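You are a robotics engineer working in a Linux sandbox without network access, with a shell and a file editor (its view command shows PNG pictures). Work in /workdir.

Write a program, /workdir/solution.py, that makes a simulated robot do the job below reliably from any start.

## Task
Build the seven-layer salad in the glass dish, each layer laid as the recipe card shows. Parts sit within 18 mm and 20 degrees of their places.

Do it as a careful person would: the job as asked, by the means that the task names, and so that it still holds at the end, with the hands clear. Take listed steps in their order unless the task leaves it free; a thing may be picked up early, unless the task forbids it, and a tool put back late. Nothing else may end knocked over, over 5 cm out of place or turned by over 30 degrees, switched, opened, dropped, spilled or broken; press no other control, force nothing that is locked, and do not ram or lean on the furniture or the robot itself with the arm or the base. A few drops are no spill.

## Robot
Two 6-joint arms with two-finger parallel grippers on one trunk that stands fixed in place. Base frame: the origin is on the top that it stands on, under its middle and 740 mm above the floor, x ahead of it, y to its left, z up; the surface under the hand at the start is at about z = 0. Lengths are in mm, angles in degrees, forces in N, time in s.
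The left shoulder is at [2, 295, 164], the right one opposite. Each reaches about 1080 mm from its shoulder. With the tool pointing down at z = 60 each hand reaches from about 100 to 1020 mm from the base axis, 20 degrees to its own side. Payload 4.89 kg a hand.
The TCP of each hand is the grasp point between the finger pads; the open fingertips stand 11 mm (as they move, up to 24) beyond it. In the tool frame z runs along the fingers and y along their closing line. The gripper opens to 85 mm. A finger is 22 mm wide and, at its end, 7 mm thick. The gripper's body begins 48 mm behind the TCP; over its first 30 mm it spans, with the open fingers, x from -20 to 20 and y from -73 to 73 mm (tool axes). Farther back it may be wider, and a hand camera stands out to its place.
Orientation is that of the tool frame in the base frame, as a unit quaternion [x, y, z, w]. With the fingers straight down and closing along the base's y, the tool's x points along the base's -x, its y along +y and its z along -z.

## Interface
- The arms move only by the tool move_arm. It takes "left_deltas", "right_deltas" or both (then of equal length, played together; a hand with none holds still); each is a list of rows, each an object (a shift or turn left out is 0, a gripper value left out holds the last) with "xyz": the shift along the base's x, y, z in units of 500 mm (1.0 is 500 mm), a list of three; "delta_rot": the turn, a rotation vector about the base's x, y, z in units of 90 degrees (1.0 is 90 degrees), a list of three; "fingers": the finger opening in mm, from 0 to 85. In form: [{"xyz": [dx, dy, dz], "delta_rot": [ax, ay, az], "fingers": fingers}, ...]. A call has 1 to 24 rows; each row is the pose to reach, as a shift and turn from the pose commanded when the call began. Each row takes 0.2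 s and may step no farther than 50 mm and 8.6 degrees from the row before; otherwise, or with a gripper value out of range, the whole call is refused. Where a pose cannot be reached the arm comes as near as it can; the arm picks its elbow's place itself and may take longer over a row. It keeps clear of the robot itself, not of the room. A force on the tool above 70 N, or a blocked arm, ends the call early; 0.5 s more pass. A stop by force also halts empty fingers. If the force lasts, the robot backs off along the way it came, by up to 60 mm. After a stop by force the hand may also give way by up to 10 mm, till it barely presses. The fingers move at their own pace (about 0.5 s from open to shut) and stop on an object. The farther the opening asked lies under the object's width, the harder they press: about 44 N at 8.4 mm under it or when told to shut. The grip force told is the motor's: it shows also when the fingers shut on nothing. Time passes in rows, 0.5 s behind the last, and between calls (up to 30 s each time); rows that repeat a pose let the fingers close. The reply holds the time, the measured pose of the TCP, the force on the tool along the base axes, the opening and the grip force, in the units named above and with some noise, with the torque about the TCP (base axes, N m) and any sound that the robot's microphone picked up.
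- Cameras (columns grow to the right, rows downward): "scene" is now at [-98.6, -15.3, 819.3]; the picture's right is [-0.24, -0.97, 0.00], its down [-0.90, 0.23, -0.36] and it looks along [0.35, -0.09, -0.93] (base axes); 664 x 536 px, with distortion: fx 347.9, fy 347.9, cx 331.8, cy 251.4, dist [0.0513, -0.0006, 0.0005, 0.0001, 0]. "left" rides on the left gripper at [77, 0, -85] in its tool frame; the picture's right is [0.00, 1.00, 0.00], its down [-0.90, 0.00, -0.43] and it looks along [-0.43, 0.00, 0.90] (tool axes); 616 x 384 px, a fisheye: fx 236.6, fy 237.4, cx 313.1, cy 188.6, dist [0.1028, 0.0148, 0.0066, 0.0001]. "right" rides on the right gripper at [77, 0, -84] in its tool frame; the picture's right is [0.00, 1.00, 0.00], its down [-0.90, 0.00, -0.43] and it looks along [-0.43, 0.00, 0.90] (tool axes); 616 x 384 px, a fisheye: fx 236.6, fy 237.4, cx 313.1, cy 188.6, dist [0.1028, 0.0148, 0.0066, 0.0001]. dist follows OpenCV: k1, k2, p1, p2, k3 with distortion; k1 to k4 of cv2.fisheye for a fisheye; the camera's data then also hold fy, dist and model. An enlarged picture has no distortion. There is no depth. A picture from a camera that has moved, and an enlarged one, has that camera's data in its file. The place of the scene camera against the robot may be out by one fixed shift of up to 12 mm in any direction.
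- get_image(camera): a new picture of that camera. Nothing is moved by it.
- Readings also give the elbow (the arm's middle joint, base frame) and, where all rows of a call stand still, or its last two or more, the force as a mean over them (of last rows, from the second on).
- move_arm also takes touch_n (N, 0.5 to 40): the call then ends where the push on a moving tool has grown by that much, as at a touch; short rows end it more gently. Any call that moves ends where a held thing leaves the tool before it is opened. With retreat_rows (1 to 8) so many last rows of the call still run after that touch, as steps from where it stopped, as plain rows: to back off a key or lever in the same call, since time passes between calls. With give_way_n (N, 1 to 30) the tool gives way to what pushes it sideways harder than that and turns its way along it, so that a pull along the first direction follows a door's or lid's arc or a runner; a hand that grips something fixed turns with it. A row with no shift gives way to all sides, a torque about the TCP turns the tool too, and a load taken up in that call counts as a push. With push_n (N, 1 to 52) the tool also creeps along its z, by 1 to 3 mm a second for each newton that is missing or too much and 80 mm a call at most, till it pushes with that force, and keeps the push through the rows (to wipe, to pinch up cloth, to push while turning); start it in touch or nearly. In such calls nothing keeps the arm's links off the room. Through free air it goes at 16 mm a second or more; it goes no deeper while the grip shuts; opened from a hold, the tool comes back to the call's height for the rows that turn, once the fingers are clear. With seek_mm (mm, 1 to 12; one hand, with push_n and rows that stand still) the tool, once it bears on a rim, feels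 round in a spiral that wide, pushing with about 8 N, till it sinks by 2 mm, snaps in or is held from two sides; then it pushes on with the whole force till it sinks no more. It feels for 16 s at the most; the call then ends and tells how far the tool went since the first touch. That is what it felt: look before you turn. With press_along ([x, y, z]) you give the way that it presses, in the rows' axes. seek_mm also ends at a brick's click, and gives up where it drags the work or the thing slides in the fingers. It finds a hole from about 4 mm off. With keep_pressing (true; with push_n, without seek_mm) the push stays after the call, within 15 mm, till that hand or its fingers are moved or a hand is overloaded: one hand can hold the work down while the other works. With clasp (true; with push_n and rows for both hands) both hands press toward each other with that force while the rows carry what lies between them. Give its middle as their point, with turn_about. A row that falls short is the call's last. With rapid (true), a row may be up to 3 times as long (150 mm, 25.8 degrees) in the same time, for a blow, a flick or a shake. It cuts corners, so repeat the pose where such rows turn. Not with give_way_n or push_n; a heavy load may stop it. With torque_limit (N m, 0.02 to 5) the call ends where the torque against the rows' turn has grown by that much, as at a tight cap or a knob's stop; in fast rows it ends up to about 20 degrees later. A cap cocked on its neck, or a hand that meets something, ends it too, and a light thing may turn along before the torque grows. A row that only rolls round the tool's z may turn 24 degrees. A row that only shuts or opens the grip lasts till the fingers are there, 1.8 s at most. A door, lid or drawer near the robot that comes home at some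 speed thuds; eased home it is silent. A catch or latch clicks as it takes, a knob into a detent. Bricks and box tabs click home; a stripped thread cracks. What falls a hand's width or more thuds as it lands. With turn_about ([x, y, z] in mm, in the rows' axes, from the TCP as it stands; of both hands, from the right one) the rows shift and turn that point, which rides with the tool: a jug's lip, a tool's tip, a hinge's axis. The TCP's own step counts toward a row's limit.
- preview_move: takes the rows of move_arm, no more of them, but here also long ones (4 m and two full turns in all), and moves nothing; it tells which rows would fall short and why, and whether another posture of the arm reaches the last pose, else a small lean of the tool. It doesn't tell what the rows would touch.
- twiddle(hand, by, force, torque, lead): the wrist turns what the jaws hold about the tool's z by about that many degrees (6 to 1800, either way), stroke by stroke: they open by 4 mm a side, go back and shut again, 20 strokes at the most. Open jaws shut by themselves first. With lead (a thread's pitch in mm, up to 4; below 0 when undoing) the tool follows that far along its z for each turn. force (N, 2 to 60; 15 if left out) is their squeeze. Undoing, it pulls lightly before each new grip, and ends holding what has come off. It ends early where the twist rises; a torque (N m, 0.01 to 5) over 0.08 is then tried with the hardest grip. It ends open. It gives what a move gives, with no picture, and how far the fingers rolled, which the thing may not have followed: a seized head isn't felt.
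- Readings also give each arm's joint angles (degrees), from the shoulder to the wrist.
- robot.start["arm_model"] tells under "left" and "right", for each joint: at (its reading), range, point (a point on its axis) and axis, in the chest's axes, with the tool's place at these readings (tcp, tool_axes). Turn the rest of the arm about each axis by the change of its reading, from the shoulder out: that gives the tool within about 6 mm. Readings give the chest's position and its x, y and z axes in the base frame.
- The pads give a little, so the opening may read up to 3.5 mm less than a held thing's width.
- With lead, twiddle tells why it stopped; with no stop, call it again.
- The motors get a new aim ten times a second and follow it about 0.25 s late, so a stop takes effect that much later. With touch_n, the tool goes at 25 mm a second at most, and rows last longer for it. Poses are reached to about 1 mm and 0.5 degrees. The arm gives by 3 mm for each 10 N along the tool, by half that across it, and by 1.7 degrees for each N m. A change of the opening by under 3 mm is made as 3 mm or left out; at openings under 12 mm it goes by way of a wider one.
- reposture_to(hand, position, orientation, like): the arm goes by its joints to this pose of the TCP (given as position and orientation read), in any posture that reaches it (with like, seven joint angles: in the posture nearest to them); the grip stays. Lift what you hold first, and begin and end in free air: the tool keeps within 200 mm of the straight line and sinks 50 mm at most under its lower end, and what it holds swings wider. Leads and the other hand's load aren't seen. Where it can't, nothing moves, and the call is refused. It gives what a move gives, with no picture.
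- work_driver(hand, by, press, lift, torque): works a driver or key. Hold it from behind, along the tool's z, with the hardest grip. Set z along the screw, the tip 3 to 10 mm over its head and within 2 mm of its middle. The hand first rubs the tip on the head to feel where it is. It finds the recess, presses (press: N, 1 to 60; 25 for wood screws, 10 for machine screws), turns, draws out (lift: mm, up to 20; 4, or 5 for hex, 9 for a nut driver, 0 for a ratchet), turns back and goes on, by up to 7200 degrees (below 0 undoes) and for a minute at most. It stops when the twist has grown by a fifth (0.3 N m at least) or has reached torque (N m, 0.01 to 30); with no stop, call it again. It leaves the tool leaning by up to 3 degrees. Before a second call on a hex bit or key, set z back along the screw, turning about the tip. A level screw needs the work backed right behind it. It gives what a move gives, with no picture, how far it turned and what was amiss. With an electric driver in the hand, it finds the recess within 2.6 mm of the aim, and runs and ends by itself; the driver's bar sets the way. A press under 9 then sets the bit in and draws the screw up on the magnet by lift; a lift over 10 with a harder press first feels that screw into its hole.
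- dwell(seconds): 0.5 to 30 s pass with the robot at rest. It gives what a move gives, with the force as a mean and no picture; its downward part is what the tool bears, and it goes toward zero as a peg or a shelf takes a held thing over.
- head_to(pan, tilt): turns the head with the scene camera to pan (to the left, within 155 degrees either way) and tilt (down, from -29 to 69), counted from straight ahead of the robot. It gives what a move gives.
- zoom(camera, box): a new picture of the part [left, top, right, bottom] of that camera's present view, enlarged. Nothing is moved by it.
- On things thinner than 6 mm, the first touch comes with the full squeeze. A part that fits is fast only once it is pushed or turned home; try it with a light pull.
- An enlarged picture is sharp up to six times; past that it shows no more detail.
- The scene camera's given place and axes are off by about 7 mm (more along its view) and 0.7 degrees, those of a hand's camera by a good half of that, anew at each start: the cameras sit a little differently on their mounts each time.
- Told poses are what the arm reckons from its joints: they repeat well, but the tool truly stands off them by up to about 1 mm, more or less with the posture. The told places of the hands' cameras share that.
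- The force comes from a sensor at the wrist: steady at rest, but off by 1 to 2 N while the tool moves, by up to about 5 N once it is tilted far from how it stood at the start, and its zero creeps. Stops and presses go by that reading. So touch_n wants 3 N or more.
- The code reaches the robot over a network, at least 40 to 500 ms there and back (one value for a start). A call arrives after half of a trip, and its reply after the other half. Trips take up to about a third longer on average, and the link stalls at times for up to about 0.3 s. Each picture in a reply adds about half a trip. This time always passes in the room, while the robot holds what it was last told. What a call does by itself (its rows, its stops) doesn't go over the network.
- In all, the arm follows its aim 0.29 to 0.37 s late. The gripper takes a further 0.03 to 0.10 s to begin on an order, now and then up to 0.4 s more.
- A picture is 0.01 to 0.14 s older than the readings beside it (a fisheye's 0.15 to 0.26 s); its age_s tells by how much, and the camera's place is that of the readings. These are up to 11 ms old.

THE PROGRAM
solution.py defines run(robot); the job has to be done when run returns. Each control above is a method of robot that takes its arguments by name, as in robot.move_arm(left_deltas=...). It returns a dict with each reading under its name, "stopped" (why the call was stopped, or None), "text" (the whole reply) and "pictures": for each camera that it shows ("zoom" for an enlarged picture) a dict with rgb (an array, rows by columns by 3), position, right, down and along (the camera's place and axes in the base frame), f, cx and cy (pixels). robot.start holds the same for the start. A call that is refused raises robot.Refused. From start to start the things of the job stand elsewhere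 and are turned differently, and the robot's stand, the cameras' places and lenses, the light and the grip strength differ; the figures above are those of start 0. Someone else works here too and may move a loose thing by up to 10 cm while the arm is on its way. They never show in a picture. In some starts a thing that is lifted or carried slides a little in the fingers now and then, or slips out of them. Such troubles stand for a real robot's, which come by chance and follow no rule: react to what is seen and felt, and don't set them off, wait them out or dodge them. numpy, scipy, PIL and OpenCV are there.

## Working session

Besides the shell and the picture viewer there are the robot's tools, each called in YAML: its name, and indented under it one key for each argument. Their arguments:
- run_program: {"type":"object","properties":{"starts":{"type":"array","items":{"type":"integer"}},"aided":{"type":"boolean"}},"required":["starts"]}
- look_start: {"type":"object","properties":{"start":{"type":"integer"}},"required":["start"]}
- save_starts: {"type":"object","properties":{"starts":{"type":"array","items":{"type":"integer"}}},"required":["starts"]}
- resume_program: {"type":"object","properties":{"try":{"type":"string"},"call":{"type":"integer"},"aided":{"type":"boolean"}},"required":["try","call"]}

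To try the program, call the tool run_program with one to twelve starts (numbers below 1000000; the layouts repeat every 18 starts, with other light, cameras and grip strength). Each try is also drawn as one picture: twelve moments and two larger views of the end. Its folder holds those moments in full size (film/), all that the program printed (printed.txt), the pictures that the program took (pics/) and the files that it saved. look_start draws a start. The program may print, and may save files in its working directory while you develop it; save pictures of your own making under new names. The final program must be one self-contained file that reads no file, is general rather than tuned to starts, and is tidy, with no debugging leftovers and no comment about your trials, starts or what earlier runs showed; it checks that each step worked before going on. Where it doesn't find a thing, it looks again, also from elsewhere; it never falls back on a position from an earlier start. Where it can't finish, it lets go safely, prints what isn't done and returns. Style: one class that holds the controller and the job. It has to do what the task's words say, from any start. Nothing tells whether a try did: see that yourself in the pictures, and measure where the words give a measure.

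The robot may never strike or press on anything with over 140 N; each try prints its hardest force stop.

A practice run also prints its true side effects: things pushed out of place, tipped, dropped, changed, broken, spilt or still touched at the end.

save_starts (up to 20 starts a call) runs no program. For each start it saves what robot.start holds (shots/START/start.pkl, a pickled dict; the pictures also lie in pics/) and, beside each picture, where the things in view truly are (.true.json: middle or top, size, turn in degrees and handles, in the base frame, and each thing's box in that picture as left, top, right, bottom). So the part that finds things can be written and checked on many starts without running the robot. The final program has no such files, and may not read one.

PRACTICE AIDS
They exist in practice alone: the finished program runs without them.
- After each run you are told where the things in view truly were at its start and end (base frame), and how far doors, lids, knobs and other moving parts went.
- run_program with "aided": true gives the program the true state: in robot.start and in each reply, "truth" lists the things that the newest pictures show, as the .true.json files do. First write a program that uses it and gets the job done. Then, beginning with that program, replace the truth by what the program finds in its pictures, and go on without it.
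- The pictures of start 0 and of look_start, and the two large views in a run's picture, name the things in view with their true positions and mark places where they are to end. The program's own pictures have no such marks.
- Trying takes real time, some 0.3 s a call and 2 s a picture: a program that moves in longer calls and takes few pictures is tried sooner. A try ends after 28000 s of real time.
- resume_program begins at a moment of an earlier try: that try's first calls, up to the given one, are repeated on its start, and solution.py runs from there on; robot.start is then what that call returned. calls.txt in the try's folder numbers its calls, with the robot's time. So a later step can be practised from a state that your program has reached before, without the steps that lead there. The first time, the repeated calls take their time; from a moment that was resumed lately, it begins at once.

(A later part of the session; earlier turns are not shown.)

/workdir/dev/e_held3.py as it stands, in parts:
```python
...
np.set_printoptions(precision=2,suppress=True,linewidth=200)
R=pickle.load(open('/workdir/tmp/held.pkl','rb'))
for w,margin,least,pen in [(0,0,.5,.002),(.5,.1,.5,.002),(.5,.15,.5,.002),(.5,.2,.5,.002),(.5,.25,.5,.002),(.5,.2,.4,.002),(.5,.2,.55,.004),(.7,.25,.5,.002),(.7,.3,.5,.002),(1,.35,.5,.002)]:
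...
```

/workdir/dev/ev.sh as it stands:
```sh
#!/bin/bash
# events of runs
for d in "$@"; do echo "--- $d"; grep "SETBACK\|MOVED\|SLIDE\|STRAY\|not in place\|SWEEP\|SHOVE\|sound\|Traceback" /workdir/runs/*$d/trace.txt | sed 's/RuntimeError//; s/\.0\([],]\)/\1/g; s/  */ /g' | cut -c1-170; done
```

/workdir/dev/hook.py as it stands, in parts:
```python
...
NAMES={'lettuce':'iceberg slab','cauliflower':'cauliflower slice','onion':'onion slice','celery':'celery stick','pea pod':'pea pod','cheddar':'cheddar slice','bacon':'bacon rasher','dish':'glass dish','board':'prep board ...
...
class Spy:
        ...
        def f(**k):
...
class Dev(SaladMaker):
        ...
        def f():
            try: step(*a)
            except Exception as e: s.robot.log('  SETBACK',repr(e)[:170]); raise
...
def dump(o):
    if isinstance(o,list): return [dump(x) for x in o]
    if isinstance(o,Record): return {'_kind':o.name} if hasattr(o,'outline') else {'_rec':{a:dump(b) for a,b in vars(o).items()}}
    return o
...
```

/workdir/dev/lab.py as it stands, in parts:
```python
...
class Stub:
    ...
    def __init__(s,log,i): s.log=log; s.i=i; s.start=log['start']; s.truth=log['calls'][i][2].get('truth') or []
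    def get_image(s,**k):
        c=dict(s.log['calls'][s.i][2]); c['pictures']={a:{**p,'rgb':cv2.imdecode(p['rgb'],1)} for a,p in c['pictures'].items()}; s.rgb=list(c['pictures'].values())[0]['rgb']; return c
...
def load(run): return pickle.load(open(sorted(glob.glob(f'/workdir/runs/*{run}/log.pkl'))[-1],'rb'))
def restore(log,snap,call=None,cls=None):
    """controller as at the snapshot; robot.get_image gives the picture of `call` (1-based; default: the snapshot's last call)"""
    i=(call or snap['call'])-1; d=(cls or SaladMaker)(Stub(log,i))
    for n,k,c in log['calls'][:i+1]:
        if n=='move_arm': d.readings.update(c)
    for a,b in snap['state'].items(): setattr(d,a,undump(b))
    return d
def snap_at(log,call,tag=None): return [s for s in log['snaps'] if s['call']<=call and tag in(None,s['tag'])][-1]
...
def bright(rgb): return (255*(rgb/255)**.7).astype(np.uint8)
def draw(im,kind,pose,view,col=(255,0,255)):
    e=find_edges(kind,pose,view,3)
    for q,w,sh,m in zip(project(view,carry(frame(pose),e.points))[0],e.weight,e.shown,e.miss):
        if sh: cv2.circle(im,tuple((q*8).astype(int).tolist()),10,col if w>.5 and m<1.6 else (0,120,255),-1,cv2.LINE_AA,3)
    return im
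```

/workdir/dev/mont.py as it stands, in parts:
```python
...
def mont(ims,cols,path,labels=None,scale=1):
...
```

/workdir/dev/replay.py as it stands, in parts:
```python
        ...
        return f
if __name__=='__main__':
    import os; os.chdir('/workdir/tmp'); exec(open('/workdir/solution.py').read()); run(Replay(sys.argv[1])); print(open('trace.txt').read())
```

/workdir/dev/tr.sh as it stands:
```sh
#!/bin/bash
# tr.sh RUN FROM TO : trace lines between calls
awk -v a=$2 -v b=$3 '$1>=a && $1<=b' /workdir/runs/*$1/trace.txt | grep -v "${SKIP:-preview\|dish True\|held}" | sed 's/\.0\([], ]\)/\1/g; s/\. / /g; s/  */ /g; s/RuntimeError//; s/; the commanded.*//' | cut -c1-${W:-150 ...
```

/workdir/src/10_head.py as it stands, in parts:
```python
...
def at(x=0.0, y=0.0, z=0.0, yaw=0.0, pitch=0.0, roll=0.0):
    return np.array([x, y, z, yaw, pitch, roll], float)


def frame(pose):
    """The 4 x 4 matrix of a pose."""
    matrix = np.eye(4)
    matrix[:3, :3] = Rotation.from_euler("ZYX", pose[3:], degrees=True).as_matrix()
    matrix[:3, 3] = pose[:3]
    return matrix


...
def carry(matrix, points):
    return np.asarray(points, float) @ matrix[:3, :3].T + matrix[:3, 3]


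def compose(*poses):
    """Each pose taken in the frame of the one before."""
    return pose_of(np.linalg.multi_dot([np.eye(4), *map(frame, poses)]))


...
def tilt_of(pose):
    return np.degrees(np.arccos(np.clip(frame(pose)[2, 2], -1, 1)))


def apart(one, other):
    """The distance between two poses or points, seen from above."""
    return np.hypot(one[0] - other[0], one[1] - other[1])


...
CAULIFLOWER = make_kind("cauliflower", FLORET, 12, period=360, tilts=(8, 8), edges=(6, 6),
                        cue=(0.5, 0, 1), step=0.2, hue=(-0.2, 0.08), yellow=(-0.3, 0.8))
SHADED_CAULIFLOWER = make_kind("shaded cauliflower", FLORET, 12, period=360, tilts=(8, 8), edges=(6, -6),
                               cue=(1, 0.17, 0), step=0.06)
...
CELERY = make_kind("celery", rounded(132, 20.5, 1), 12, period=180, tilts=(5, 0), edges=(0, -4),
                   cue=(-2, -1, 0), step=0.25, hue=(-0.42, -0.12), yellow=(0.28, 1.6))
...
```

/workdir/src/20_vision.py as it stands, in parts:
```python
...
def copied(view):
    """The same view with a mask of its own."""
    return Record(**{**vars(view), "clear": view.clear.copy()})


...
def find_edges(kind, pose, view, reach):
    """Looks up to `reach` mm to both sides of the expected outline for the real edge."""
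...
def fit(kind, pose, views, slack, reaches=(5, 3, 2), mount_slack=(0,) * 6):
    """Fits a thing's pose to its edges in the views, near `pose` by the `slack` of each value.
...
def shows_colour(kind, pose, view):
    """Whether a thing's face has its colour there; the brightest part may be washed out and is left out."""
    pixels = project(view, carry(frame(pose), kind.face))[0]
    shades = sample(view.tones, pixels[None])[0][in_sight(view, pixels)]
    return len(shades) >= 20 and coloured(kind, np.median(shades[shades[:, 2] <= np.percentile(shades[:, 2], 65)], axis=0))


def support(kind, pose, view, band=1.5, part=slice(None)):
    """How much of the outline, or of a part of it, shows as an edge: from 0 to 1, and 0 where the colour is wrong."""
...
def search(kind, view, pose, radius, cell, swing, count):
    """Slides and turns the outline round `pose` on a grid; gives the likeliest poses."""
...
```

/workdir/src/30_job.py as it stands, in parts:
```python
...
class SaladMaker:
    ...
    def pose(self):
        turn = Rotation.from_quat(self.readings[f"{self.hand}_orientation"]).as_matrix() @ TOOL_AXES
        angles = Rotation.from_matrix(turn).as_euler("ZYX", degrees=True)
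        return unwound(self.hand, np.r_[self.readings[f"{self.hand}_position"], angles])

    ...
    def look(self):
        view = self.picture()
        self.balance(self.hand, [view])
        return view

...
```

```bash
cd /workdir/dev; cat > /workdir/tmp/t1.py <<'E'
import sys; sys.path.insert(0,'/workdir/dev')
from lab import *
log=load('020_start1034')
sn=snap_at(log,193,'held'); d=restore(log,sn); view=d.look()
kind=CELERY; hand=frame(d.pose()); own=copied(view); own.place=np.linalg.inv(hand)@view.place; known=d.held.pose
slack,ends=at(8,1,.4,0,4),np.abs(kind.normals[:,0])>.7
im=cv2.resize(bright(d.robot.rgb),None,fx=1,fy=1); ims=[]
for p in [known]+[fit(kind,known+at(x=s),[own],slack,(7,4,2.5)) for s in (0,-12,12,-24,24)]:
    e=find_edges(kind,p,own,3)
    print(p,[round(support(kind,p,own,b,part),2) for b in (1.5,2.5) for part in (slice(None),ends)],e.weight[ends].round(1),e.miss[ends].round(1),shows_colour(kind,p,own))
    ims.append(cv2.resize(draw(im.copy(),kind,p,own)[30:350,250:380],None,fx=2.3,fy=2.3))
mont(ims,6,'/workdir/tmp/a.png',['']*6)
E
python3 /workdir/tmp/t1.py; cd ../runs; cat 01[58]_*/trace.txt 020*/trace.txt | grep " held " | awk '{$1=$1};1' | sed 's/.*ERR \[/ /; s/\]//' | awk '{e=sqrt($1*$1+$2*$2); n++; if(e>3.5) print}END{print n}'
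```

```text
[  1.7   0.3 -21.7  -0.   -4.1   0. ] [0.0, 0.0, 0.0, 0.0] [1. 1. 1. 1. 1. 1. 1. 1. 1. 1. 1. 1.] [1.1 1.1 1.1 1.1 1.1 1.4 1.4 0.5 0.3 0.3 0.5 1.1] False
[  0.9   0.5 -21.8  -0.   -3.9   0. ] [0.0, 0.0, 0.0, 0.0] [1. 1. 1. 1. 1. 1. 1. 1. 1. 1. 1. 1.] [0.  0.  0.  0.  0.  0.3 0.5 0.  0.5 0.5 0.3 0.3] False
[  0.8   0.5 -21.8  -0.   -3.9   0. ] [0.0, 0.0, 0.0, 0.0] [1. 1. 1. 1. 1. 1. 1. 1. 1. 1. 1. 1.] [0.  0.  0.  0.  0.  0.3 0.5 0.  0.5 0.5 0.3 0.3] False
[ 17.2   0.6 -21.9  -0.   -2.4   0. ] [0.0, 0.0, 0.0, 0.0] [0.1 0.1 0.1 0.1 0.1 0.1 0.  0.  0.  0.  0.  0. ] [2.4 0.6 2.4 1.8 0.9 2.4 0.3 0.  0.6 2.4 2.1 2.4] False
[-22.3   0.5 -21.9  -0.   -1.5   0. ] [0.75, 0.49, 0.79, 0.52] [1.  1.  1.  1.  1.  0.7 0.2 0.1 0.1 0.1 0.1 0.1] [1.2 0.2 0.5 0.5 0.  0.7 0.2 0.5 1.2 0.7 0.  0.2] True
[ 28.7   0.6 -21.8  -0.   -2.6   0. ] [0.68, 0.02, 0.76, 0.03] [0.1 0.1 0.  0.  0.  0.  0.  0.  0.  0.  0.  0. ] [0.6 0.6 5.3 2.2 1.9 1.9 2.5 2.2 1.9 0.6 0.3 0.6] True
 24.8 8.8 -0.1 yaw -0.3 tilt 2/0
 24.5 9.2 -0.1 yaw 0.2 tilt 0/6
 24.9 9. 2.1 yaw 0.6 tilt 0/15
 3. 1.9 0.3 yaw 0.1 tilt 0/1
 -25.1 3.6 0.1 yaw 0.5 tilt 4/0
  22.6 -14.7 0.6 yaw -0.2 tilt 3/1
  19.7 -11.8 1.4 yaw -0.3 tilt 2/4
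 19.1 4.8 79.7 yaw -0.3 tilt 4/1
  18.9 -12.3 2.2 yaw -0.3 tilt 3/4
 10.9 -2.3 -1.9 yaw -0.8 tilt 14/1
 10.9 -2. 0.1 yaw 0.9 tilt 0/13
 10.2 -1.7 -0.7 yaw 0.4 tilt 0/10
 -0.9 3.5 0.6 yaw 0.1 tilt 0/1
 -22.4 3.6 0.3 yaw -0.1 tilt 3/1
315 434 move: stopped in row 3 (left hand): the held thing left the tool; the commanded pose is now the measured one [ {'left_contact_force': [-0.1, -0.5, -0.6], 'right_contact_force': [-0.3, 0.3, 0.3]}
  1.9 -21.7 0.  yaw -0.1 tilt 2/0
  1.6 -22.1 0.3 yaw 0.3 tilt 0/1
  2.5 -21.8 0.7 yaw 0.3 tilt 0/1
 -0.5 4.1 -1.6 yaw -1.6 tilt 0/22
37 59 move: stopped in row 3 (left hand): the held thing left the tool; the commanded pose is now the measured one [ {'left_contact_force': [0.9, 0.3, -0.9], 'right_contact_force': [0.0, 0.1, -0.3]}
443 471 move: stopped in row 3 (right hand): the held thing left the tool; the commanded pose is now the measured one [ {'left_contact_force': [0.6, -1.0, 0.1], 'right_contact_force': [-0.3, 0.9, 0.6]}
483 501 move: stopped in row 3 (right hand): the held thing left the tool; the commanded pose is now the measured one [ {'left_contact_force': [0.9, -0.9, -0.1], 'right_contact_force': [-0.5, 0.8, 0.5]}
538 536 move: stopped in row 3 (right hand): the held thing left the tool; the commanded pose is now the measured one [ {'left_contact_force': [0.8, -0.1, -0.1], 'right_contact_force': [-0.9, 1.3, 0.0]}
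578 554 move: stopped in row 3 (right hand): the held thing left the tool; the commanded pose is now the measured one [ {'left_contact_force': [0.8, -0.2, -0.1], 'right_contact_force': [-0.5, 1.5, -0.1]}
616 614 move: stopped in row 3 (right hand): the held thing left the tool; the commanded pose is now the measured one [ {'left_contact_force': [-0.1, -0.4, 0.4], 'right_contact_force': [-0.7, 1.0, 0.4]}
672 701 move: stopped in row 3 (left hand): the held thing left the tool; the commanded pose is now the measured one [ {'left_contact_force': [1.7, 1.4, -1.6], 'right_contact_force': [-0.3, 1.2, 0.2]}
  0.9 -3.6 0.8 yaw -0.0 tilt 0/4
  5.7 16.1 81.1 yaw 0.5 tilt 8/0
 -22.8 -3.1 3.  yaw -0.1 tilt 3/8
373 517 move: stopped in row 2 (right hand): the held thing left the tool; the commanded pose is now the measured one [ {'left_contact_force': [0.5, 1.6, -0.1], 'right_contact_force': [0.4, -0.4, 0.3]}
 2.6 2.4 1.3 yaw 0.1 tilt 0/1
 21. 7.7 1.4 yaw 0.3 tilt 3/4
 21.2 8. 3.8 yaw 1.3 tilt 0/15
 21.6 7.8 4.6 yaw 0.9 tilt 0/14
213 337 move: stopped in row 5 (left hand): the held thing left the tool; the commanded pose is now the measured one [ {'left_contact_force': [-0.4, -0.1, 0.1], 'right_contact_force': [1.4, -0.5, 0.0]}
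212 268 move: stopped in row 8 (right hand): the held thing left the tool; the commanded pose is now the measured one [ {'left_contact_force': [0.6, 0.4, 0.1], 'right_contact_force': [0.7, 0.9, -0.6]}
193 271 move: stopped in row 4 (left hand): the held thing left the tool; the commanded pose is now the measured one [ {'left_contact_force': [-0.2, 0.3, -0.4], 'right_contact_force': [-0.1, -0.4, 0.3]}
523 626 move: stopped in row 4 (right hand): the held thing left the tool; the commanded pose is now the measured one [ {'left_contact_force': [0.1, 0.3, 0.0], 'right_contact_force': [-0.8, 0.4, -0.2]}
383 570 move: stopped in row 5 (right hand): the held thing left the tool; the commanded pose is now the measured one [ {'left_contact_force': [-0.4, -0.4, 1.1], 'right_contact_force': [0.1, 0.0, 0.7]}
42 61 move: stopped in row 11 (left hand): the held thing left the tool; the commanded pose is now the measured one [ {'left_contact_force': [-0.2, -0.7, -0.4], 'right_contact_force': [0.5, 0.2, 0.3]}
416 510 move: stopped in row 2 (left hand): the held thing left the tool; the commanded pose is now the measured one [ {'left_contact_force': [0.6, -0.6, 0.7], 'right_contact_force': [1.1, 0.0, -0.3]}
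1009
```

View /workdir/tmp/a.png

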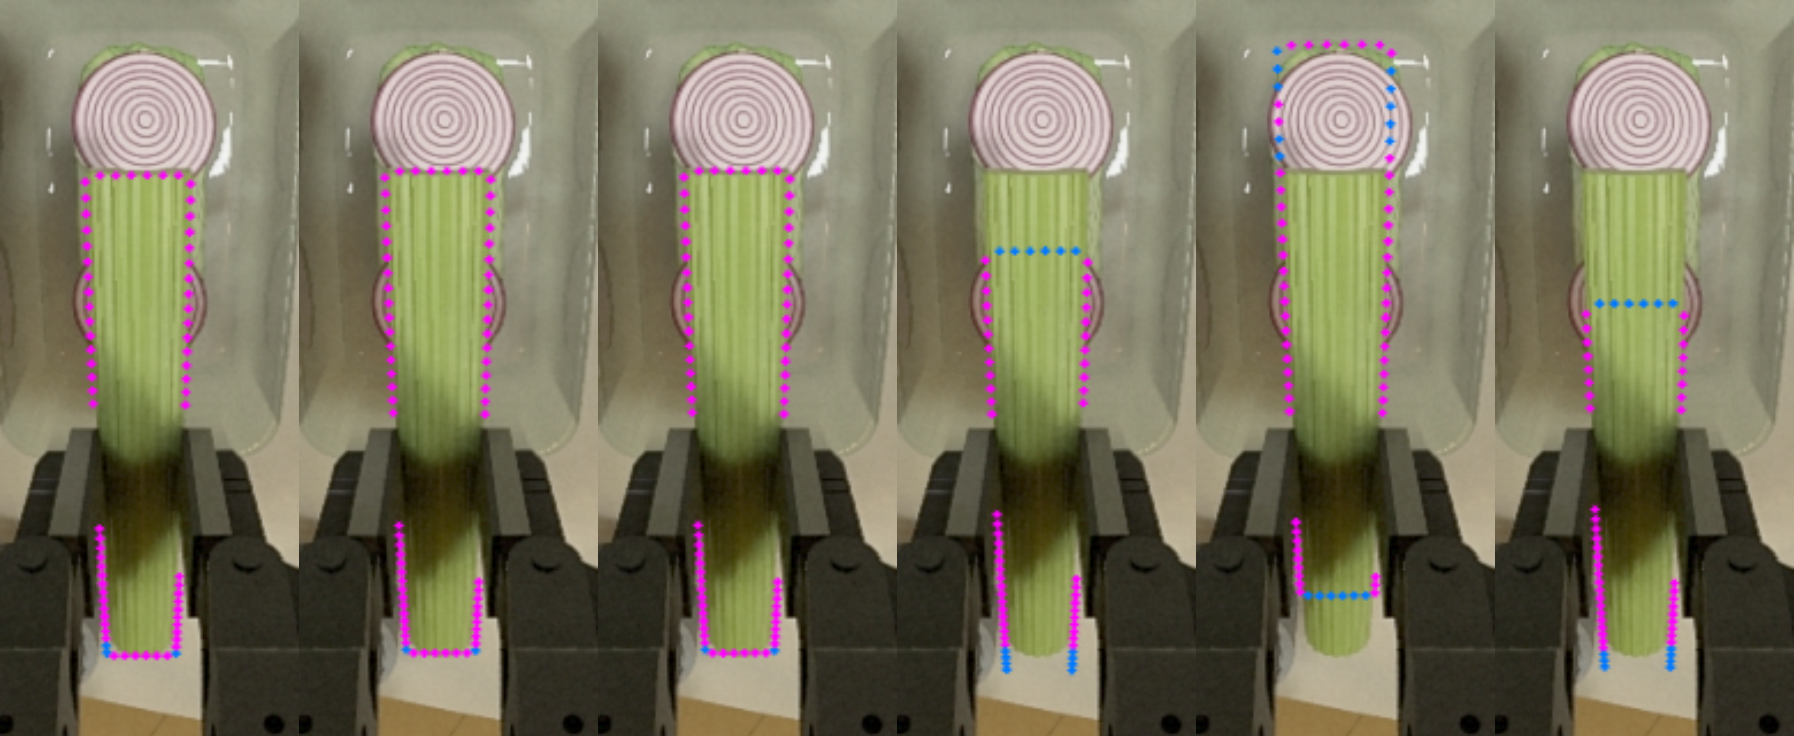

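```bash
cd /workdir/dev; n=$(grep -m1 "== cheddar" ../runs/020_start1037/trace.txt | awk '{print $1}'); SKIP='preview\|dish' W=190 ./tr.sh 020_start1037 $n 620; echo; SKIP='preview\|dish' W=190 ./tr.sh 020_start1040 365 420
```

```text
 505 606 == cheddar right [ 398.3 -385.8 16 86.9 0 -0 ]
 511 611 inspect True at [ 395.8 -386.6 16 86.8 0 -0 ] ERR [-0.2 -0.6 0 ] yaw -0.2 tilt 0/0
 512 611 plan4 [ 395.8 -386.6 34 86.8 0 0 ] hold [ 0 -0 -18 0 0 0.] open 76 0.1s
 517 620 fingers 50.3-> 50.8 2.1 [-0.6, 0.2, 2.3] z 34.4
 520 623 held [ 0 -0 -18 0 0 0.] sup 0.28 w 50.8 f 1.7 ERR [-0.1 -0.5 0.8] yaw -0.3 tilt 0/0
 522 626 SLIDE cheddar slice [ 0.5 -0.1 -18.8] -> [ -34.4 -10.6 -137.8] tilt 14 w 50.4 tcp [ 313.2 -288.6 160.7]
 523 626 move: stopped in row 4 (right hand): the held thing left the tool
 524 627 SETBACK ('the cheddar slipped out')
 528 638 == cheddar left [ 313.2 -288.6 16 113.8 0 0 ]
 534 644 inspect True at [ 337.6 -316.8 22.3 108.6 0.1 13.7] ERR [ 0.6 -0.8 -0.7] yaw -0.4 tilt 14/14
 535 644 plan4 [ 338.8 -316.3 40.3 -71.4 -0.1 -5.5] hold [ 0 0.4 -18.1 180 0 8.2] open 76 0.1s
 540 653 fingers 50.3-> 50.4 1 [-1, 0.8, 4] z 42.3
 542 656 SETBACK ('the cheddar slipped out')
 547 669 == cheddar right [ 338 -317.3 16 108.4 0 0 ]
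 553 674 inspect True at [ 340 -315.7 21.7 108.2 0 12.5] ERR [ 0 0.3 -0.3] yaw -0.8 tilt 12/13
 554 674 plan4 [ 341.2 -315.3 39.7 108.2 0 5 ] hold [ -0 -0.3 -18 -0 0 7.5] open 76 0.1s
 559 684 fingers 50.3-> 50.8 2.4 [-3.1, -0.1, 6.9] z 41.8
 561 686 SETBACK ('the cheddar slipped out')
 566 699 == cheddar left [ 340.3 -315.5 16 108.2 0 0 ]
 572 706 inspect True at [ 342.4 -315.5 21.2 108.3 -0.2 11.3] ERR [ 0.4 -0.5 -0.8] yaw 0.3 tilt 11/12
 573 706 plan4 [ 346 -314.3 40.4 -71.7 0.2 -11.3] hold [ -0 0 -19.5 -180 0 0 ] open 76 0.1s
 578 715 fingers 50.3-> 50.8 2 [0, 0.3, 1.9] z 41.1
 581 718 held [ -0 0 -19.5 -180 0 0 ] sup 0.41 w 50.8 f 1.7 ERR [-0 -0.1 0.8] yaw -0.5 tilt 11/12
 585 722 held [ -0 0 -19.5 -180 0 0 ] sup 0.33 w 50.8 f 1.5 ERR [0.1 0.3 0.2] yaw 0 tilt 0/1
 589 726 held [ -0 0 -19.5 -180 0 0 ] sup 0.38 w 50.8 f 1.5 ERR [-0.1 -0.3 0.8] yaw 0 tilt 0/1
 591 730 fingers 61.0-> 60.7 0.1 [-0.2, 0.3, 0.4] z 94.8
 596 735 laid [ -0.4 0.6 179.6] ERR [-0.2 -0 0 ] yaw -0.2 tilt 0/0
 600 746 == bacon right [142.2 237.2 13 74 0.7 -2.3]
 606 752 inspect True at [146.2 238.8 4 73.4 0 -0 ] ERR [ 0.2 -0.2 0 ] yaw -0.6 tilt 0/0
 607 752 plan4 [146.2 238.8 25.9 73.4 0 0 ] hold [ 0 -0 -21.9 -0 0 0 ] open 40 0.2s
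 612 761 fingers 16.5-> 20 12.3 [-0.5, 0.4, 0.3] z 26.2
 615 764 held [ 0 -0 -21.9 -0 0 0 ] sup 0.63 w 20 f 12.3 ERR [-0.4 -0.5 -0.6] yaw -0.5 tilt 0/0
 619 768 held [ 0 -0 -21.9 -0 0 0 ] sup 0.64 w 20 f 12.1 ERR [ 0.8 -0.1 0.7] yaw 0.2 tilt 0/0

 365 547 == cheddar right [ 352.2 -313.9 16 71.5 0 -0 ]
 371 553 inspect True at [ 351.6 -312.5 16 71.4 0 -0 ] ERR [-0.4 0.5 0 ] yaw -0.6 tilt 0/0
 372 553 plan4 [ 351.6 -312.5 34 71.4 0 0 ] hold [ 0 -0 -18 0 0 0.] open 76 0.1s
 377 563 fingers 50.3-> 50.9 2.5 [0.1, 0.1, 2.6] z 34.8
 380 567 held [ 0 -0 -18 0 0 0.] sup 0.40 w 50.9 f 1.7 ERR [-0.3 0.5 0.2] yaw 0.4 tilt 0/0
 382 570 SLIDE cheddar slice [ -0.4 -0.4 -18.2] -> [ -55.9 -49 -150.1] tilt 0 w 49.9 tcp [ 257.6 -167.8 165.5]
 383 570 move: stopped in row 5 (right hand): the held thing left the tool
 384 572 SETBACK ('the cheddar slipped out')
 390 585 == cheddar left [ 257.7 -167.9 16 81.9 0 0 ]
 396 592 inspect True at [ 298.5 -232.2 16 76.9 0 -0 ] ERR [-0.5 -1.2 0 ] yaw -0.1 tilt 0/0
 397 592 plan4 [ 298.5 -232.2 34 -103.1 0 0 ] hold [ 0 0 -18 180 0 0.] open 76 0.1s
 402 602 fingers 50.3-> 51.2 1.9 [-0.7, 0, 3.1] z 34.5
 405 606 held [ 0 0 -18 180 0 0.] sup 0.29 w 50.9 f 2 ERR [-0.6 -0.7 1 ] yaw -0.2 tilt 0/0
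 409 609 held [ 0 0 -18 180 0 0.] sup 0.27 w 50.9 f 2.1 ERR [ 0.2 -0.1 -0 ] yaw 0.3 tilt 0/0
 413 615 held [ 0 0 -18 180 0 0.] sup 0.37 w 50.9 f 1.6 ERR [-0.2 -0.5 0.4] yaw 0.3 tilt 0/0
 415 620 fingers 61.0-> 60.8 0.1 [-0.5, -0.6, 0.8] z 92.7
 420 625 laid [ -1 0.2 -180 ] ERR [0 0.1 0 ] yaw 0.1 tilt 0/0
 420 625 == bacon left [-35.1 131.8 13 -61.4 0.2 -2.1]
```

```bash
cd /workdir/dev; nproc; cat > e_held.py <<'E'
# replays all carries with variants of the in-hand tracker
from lab import *
from multiprocessing import Pool
def edge_share(kind,pose,view,band=1.5,part=slice(None)):
    edge=find_edges(kind,pose,view,3)
    on,shown=(edge.weight*np.exp(-(edge.miss/max(band,band/edge.scale))**4))[part],edge.shown[part]
    return float(on.sum()/max(shown.sum(),.6*len(shown)))
def variant(k,known,own,shifts,margin,zs,cost):
    kind=SHADED_CAULIFLOWER if k is CAULIFLOWER else k
    slack,ends=at(8,1,zs,10*(kind is SHADED_CAULIFLOWER),4),np.abs(kind.normals[:,0])>.7
    def merit(p,band=1.5): return (edge_share(kind,p,own,band)+edge_share(kind,p,own,band,ends))/2-cost*apart(p,known)
    best=max((fit(kind,known+at(x=s),[own],slack,(7,4,2.5)) for s in shifts),key=merit)
    return best if merit(best)>max(.5,merit(known,2.5)+margin) else known
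V={'none':None,'local':((0,),.12,.4,.002),'local_z':((0,),.12,3,.002),'local_z0':((0,),0,3,.002),'pm8':((0,-8,8),.12,.4,.01),'wide':((0,-12,12,-24,24),.12,.4,.002)}
def one(f):
    log=pickle.load(open(f,'rb')); out=[]; last=None
    for sn in log['snaps']:
        if sn['tag']!='held': continue
        d=restore(log,sn); k=d.held.kind
        key=tuple(d.held.taken)
        if key!=last: last=key; P={v:d.held.pose.copy() for v in V}
        if log['calls'][sn['call']-1][0]!='get_image': continue
        view=d.look(); hand=frame(d.pose()); own=copied(view); own.place=np.linalg.inv(hand)@view.place
        T=[t for t in d.robot.truth if t['name']==NAMES[k.name]]
        if not T: continue
        t=min(T,key=lambda t:np.linalg.norm(t['centre']-hand[:3,3])); tp=carry(np.linalg.inv(hand),t['centre'])
        if np.linalg.norm(tp)>60: continue
        row={}
        for v,a in V.items():
            if a: P[v]=variant(k,P[v],own,*a)
            row[v]=(apart(P[v],tp),P[v][2]-tp[2],tilt_of(compose(d.pose(),P[v]))-t['tilt'])
        out.append((f.split('/')[-2],sn['call'],k.name,row))
    return out
if __name__=='__main__':
    F=sorted(glob.glob('/workdir/runs/01[58]_*/log.pkl')+glob.glob('/workdir/runs/020_*/log.pkl'))
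    R=sum(Pool().map(one,F),[]); pickle.dump(R,open('/workdir/tmp/held.pkl','wb'))
    for v in V:
        A=np.abs([r[3][v] for r in R]); print(v,len(A),'xy>3,5,10',[(A[:,0]>x).sum() for x in (3,5,10)],'z>2.5,4',[(A[:,1]>x).sum() for x in (2.5,4)],'tilt>5,8',[(A[:,2]>x).sum() for x in (5,8)])
E
time python3 e_held.py
```

```text
2
none 993 xy>3,5,10 [np.int64(10), np.int64(6), np.int64(5)] z>2.5,4 [np.int64(26), np.int64(8)] tilt>5,8 [np.int64(20), np.int64(19)]
local 993 xy>3,5,10 [np.int64(20), np.int64(6), np.int64(4)] z>2.5,4 [np.int64(24), np.int64(7)] tilt>5,8 [np.int64(47), np.int64(29)]
local_z 993 xy>3,5,10 [np.int64(95), np.int64(18), np.int64(4)] z>2.5,4 [np.int64(146), np.int64(96)] tilt>5,8 [np.int64(40), np.int64(19)]
local_z0 993 xy>3,5,10 [np.int64(189), np.int64(53), np.int64(4)] z>2.5,4 [np.int64(379), np.int64(249)] tilt>5,8 [np.int64(79), np.int64(16)]
pm8 993 xy>3,5,10 [np.int64(15), np.int64(3), np.int64(3)] z>2.5,4 [np.int64(24), np.int64(7)] tilt>5,8 [np.int64(50), np.int64(31)]
wide 993 xy>3,5,10 [np.int64(24), np.int64(9), np.int64(9)] z>2.5,4 [np.int64(24), np.int64(7)] tilt>5,8 [np.int64(51), np.int64(32)]
real	2m14.922s
user	4m12.951s
sys	0m0.812s
```

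```bash
cd /workdir/dev; python3 - <<'E'
import pickle,numpy as np
np.set_printoptions(precision=1,suppress=True,linewidth=200)
R=pickle.load(open('/workdir/tmp/held.pkl','rb'))
for r in R:
    n=np.abs(r[3]['none']); l=np.abs(r[3]['pm8'])
    if n[0]>4 or n[1]>4 or n[2]>6 or l[0]>4 or l[2]>8: print(r[:3],np.array(r[3]['none']),np.array(r[3]['pm8']))
E
```

```text
('015_start1016', 245, 'celery') [  0.4   3.  -13.4] [ 0.3  2.8 -9.5]
('015_start1019', 43, 'lettuce') [ 1.2  5.9 -0.7] [ 1.2  5.9 -0.7]
('015_start1019', 47, 'lettuce') [ 0.7  6.4 -1. ] [ 0.7  6.4 -1. ]
('015_start1019', 137, 'onion') [0.3 1.4 0.3] [0.9 1.2 8.6]
('015_start1019', 141, 'onion') [0.3 1.7 0.1] [1.1 1.5 8.4]
('015_start1019', 548, 'bacon') [ 2.9 -1.8 15.9] [ 2.9 -1.8 15.9]
('015_start1019', 552, 'bacon') [  2.1  -1.1 -16.8] [  2.1  -1.1 -16.8]
('015_start1019', 556, 'bacon') [  2.3  -1.8 -16.9] [  2.3  -1.8 -16.9]
('015_start1019', 590, 'bacon') [27.7 -1.6 12.1] [27.7 -1.6 12.1]
('015_start1019', 594, 'bacon') [27.5 -1.3 -7.3] [27.5 -1.3 -7.3]
('015_start1019', 598, 'bacon') [26.7 -1.9 -4.6] [26.7 -1.9 -4.6]
('015_start1020', 185, 'onion') [1.5 0.6 0.5] [1.3 0.4 8.1]
('015_start1020', 502, 'bacon') [ 1.1 -1.5 16. ] [ 1.1 -1.5 16. ]
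('015_start1020', 506, 'bacon') [  1.2  -1.8 -15.6] [  1.2  -1.8 -15.6]
('015_start1020', 510, 'bacon') [  1.2  -1.5 -14.6] [  1.2  -1.5 -14.6]
('015_start1020', 575, 'bacon') [ 0.7 -2.8 21.9] [ 3.7 -2.7 22.4]
('015_start1020', 579, 'bacon') [  1.5  -2.6 -18.4] [  3.7  -2.4 -21.7]
('015_start1020', 583, 'bacon') [  1.2  -2.6 -18.4] [  3.6  -2.4 -21.7]
('015_start1021', 74, 'lettuce') [0.1 4.1 1.2] [ 1.6  3.9 -2.8]
('018_start1024', 265, 'pea pod') [   0.4    0.  -179.5] [   0.4    0.  -179.5]
('018_start1024', 270, 'pea pod') [   0.3   -0.6 -179.7] [   0.3   -0.6 -179.7]
('018_start1024', 274, 'pea pod') [   0.5   -0.1 -179.7] [   0.5   -0.1 -179.7]
('018_start1027', 445, 'bacon') [10.3 -1.   0.1] [ 1.1 -1.1  3.4]
('018_start1027', 449, 'bacon') [10.5 -1.  -1.8] [ 0.9 -1.1 -4.8]
('018_start1027', 453, 'bacon') [ 9.9 -0.8 -3. ] [ 1.4 -0.9 -5.7]
('018_start1039', 346, 'pea pod') [   0.5    0.7 -178.7] [   0.5    0.7 -178.7]
('018_start1039', 350, 'pea pod') [   0.6    1.1 -178.7] [   0.6    1.1 -178.7]
('018_start1039', 354, 'pea pod') [   0.1    0.1 -178.7] [   0.1    0.1 -178.7]
('020_start1029', 47, 'lettuce') [ 0.2  4.6 -0.8] [ 0.2  4.6 -0.8]
('020_start1032', 390, 'cheddar') [ 1.   0.9 -0.7] [ 0.3  0.7 12.5]
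('020_start1032', 394, 'cheddar') [ 0.6  1.  -0.3] [  0.7   0.8 -13.9]
('020_start1032', 398, 'cheddar') [0.6 0.4 0.6] [  0.8   0.2 -12.8]
('020_start1034', 200, 'celery') [  0.8   3.6 -13.3] [  1.3   3.3 -12.5]
('020_start1034', 207, 'celery') [  0.9   4.3 -12.1] [  0.9   4.  -11.8]
('020_start1037', 190, 'onion') [1.  3.1 0.2] [0.4 2.9 8.2]
('020_start1040', 39, 'lettuce') [0.5 6.8 0.6] [0.5 6.8 0.6]
('020_start1040', 43, 'lettuce') [ 0.9  6.8 -0.9] [ 0.9  6.8 -0.9]
('020_start1040', 47, 'lettuce') [ 1.1  6.7 -0.6] [ 1.1  6.7 -0.6]
('020_start1041', 391, 'cheddar') [ 0.3  1.1 -0.1] [ 0.4  0.8 11.1]
('020_start1041', 395, 'cheddar') [0.6 0.9 0.5] [ 0.7  0.7 10.5]
('020_start1043', 185, 'onion') [1.5 0.8 0.3] [2.5 0.6 8.8]
('020_start1043', 189, 'onion') [0.9 0.5 0.3] [1.9 0.3 8.8]
('020_start1043', 193, 'onion') [1.4 1.  0.3] [2.4 0.7 8.2]
```

```bash
cd /workdir/dev; ./ev.sh 018_start1024 018_start1039; W=170 ./tr.sh 018_start1024 235 266; W=170 ./tr.sh 018_start1039 315 347; cd ../shots; python3 - <<'E'
import glob,json,collections
C=collections.Counter()
for f in glob.glob('*/pics/*scene*.true.json'):
    d=json.load(open(f)); d=d if isinstance(d,list) else d.get('things',d)
    for t in d:
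        if t.get('tilt',0)>30: C[t['name'],round(t['tilt'],-1)]+=1
print(C)
E
```

```text
--- 018_start1024
--- 018_start1039
 328 460 MOVED pea pod [281, -523, 5] -85.0 180 -> [275, -537, 5] -85.0 180 tcp [ 281.3 -529.9 34.9] -> [ 275. -543.7 34.9]
 330 462 SHOVE True pea pod [ 281.1 -524.1 5.5 5.4] by [ -6.3 -13.6 0. 0. ] ERR [-0.2 -0.7 -0.5] yaw 0.4 tilt 0/180
 250 341 calib right [-0.6 2.5 1.3 0.1 0.2 -0.1] shift [ -1.1 -12.1] white [ 5.3 -22 0 ] at [ 236.5 -105.9 40 -87.9 0 0 ] ERR [0.5 0.1 0 ] yaw 0.1 tilt 0/0
 250 341 == pea pod right [ 317.7 -513 14.5 171.5 -2.6 0 ]
 256 350 inspect True at [ 323.9 -526.1 5.5 173.2 0 -0 ] ERR [ 0.9 0.9 -0.5] yaw 0.2 tilt 0/180
 257 350 plan4 [ 323.9 -526.1 26.5 -6.8 0 0 ] hold [ 0 0 -21 -180 0 0.] open 21 0.1s
 262 360 fingers 8.9-> 15.2 23.2 [-0.3, 0.1, 0] z 26.1
 318 442 == pea pod right [ 280.7 -524.7 5.5 5.5 0 -0 ]
 324 448 inspect True at [ 281.1 -524.1 5.5 5.4 0 -0 ] ERR [ 0.1 -1.1 -0.5] yaw 0.4 tilt 0/180
 324 448 plan4 none 0.3s
 328 458 move: stopped in row 9 (right hand): the force on the tool changed by as much as was asked
 328 460 MOVED pea pod [281, -523, 5] -85 180 -> [275, -537, 5] -85 180 tcp [ 281.3 -529.9 34.9] -> [ 275 -543.7 34.9]
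 330 462 SHOVE True pea pod [ 281.1 -524.1 5.5 5.4] by [ -6.3 -13.6 0 0 ] ERR [-0.2 -0.7 -0.5] yaw 0.4 tilt 0/180
 331 464 == pea pod right [ 274.8 -537.7 5.5 5.4 0 0 ]
 337 470 inspect True at [ 274.8 -537.7 5.5 5.4 0 -0 ] ERR [-0.2 -0.7 -0.5] yaw 0.4 tilt 0/180
 338 470 plan4 [ 288.7 -536.4 26.5 5.4 0 0 ] hold [-14 -0 -21 0 0 0.] open 35 0.1s
 343 480 fingers 8.9-> 15.3 18.8 [0.8, -0.6, 1.2] z 26.9
Counter({('pea pod', 180): 4})
```

```bash
cd /workdir/dev; cat > /workdir/tmp/t1.py <<'E'
import sys; sys.path.insert(0,'/workdir/dev')
from lab import *
for f in sorted(glob.glob('/workdir/runs/0[12]*/trace.txt')):
    L=open(f).read().split('\n'); import re
    dish=None
    for i,l in enumerate(L):
        m=re.search(r'dish True.*at \[\s*(\S+)\s+(\S+)',l) or re.search(r'calib.* at \[\s*(\S+)\s+(\S+)',l)
        if m: dish=np.array([float(m[1]),float(m[2])])
        m=re.search(r'== (\w+)[a-z ]* \[\s*(\S+)\s+(\S+)',l)
        if m: src=np.array([float(m[2]),float(m[3])]); 
        if re.search(r'fingers .*->',l): t0=int(l.split()[1])
        if 'slipped out' in l:
            nxt=next((re.search(r'at \[\s*(\S+)\s+(\S+)\s+(\S+).*ERR.*(tilt.*)',x) for x in L[i:] if 'inspect True' in x or 'STRAY' in x),None)
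            p=np.array([float(nxt[1]),float(nxt[2])]) if nxt else src*np.nan
            print(f.split('/')[-2],l.split()[0],l.split("'")[1][4:-12],'dt',int(l.split()[1])-t0,'way',apart(src,dish).round(),'flew',apart(src,p).round(),'to dish',apart(p,dish).round(),nxt[4] if nxt else '')
E
python3 /workdir/tmp/t1.py
```

```text
011_start1015 248 celery dt 6 way 293.0 flew 51.0 to dish 243.0 tilt 0/0
011_start1015 299 celery dt 2 way 358.0 flew 2.0 to dish 360.0 tilt 0/0
013_start1013 295 celery dt 3 way 189.0 flew 4.0 to dish 192.0 tilt 0/0
013_start1013 439 pea pod dt 3 way 421.0 flew 7.0 to dish 427.0 tilt 0/0
013_start1014 237 celery dt 3 way 340.0 flew 1.0 to dish 340.0 tilt 0/0
015_start1020 316 pea pod dt 7 way 261.0 flew 55.0 to dish 315.0 tilt 0/0
015_start1021 38 lettuce dt 2 way 382.0 flew 7.0 to dish 379.0 tilt 1/0
015_start1021 444 pea pod dt 2 way 461.0 flew 2.0 to dish 461.0 tilt 0/180
015_start1021 484 pea pod dt 2 way 461.0 flew 2.0 to dish 459.0 tilt 0/180
015_start1021 539 pea pod dt 2 way 459.0 flew 2.0 to dish 459.0 tilt 0/180
015_start1021 579 pea pod dt 2 way 457.0 flew 2.0 to dish 459.0 tilt 0/180
015_start1021 617 pea pod dt 2 way 459.0 flew 1.0 to dish 459.0 tilt 0/180
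015_start1021 673 pea pod dt 2 way 461.0 flew nan to dish nan 
020_start1034 214 celery dt 40 way 310.0 flew 268.0 to dish 42.0 tilt 36/0
020_start1035 213 celery dt 8 way 351.0 flew 53.0 to dish 359.0 tilt 0/0
020_start1037 194 onion dt 6 way 175.0 flew 139.0 to dish 42.0 tilt 0/13
020_start1037 524 cheddar dt 7 way 339.0 flew 92.0 to dish 252.0 tilt 14/14
020_start1037 542 cheddar dt 3 way 218.0 flew 38.0 to dish 252.0 tilt 12/13
020_start1037 561 cheddar dt 2 way 253.0 flew 5.0 to dish 252.0 tilt 11/12
020_start1040 384 cheddar dt 9 way 299.0 flew 98.0 to dish 203.0 tilt 0/0
020_start1043 43 lettuce dt 8 way 387.0 flew 406.0 to dish 93.0 tilt 0/0
```

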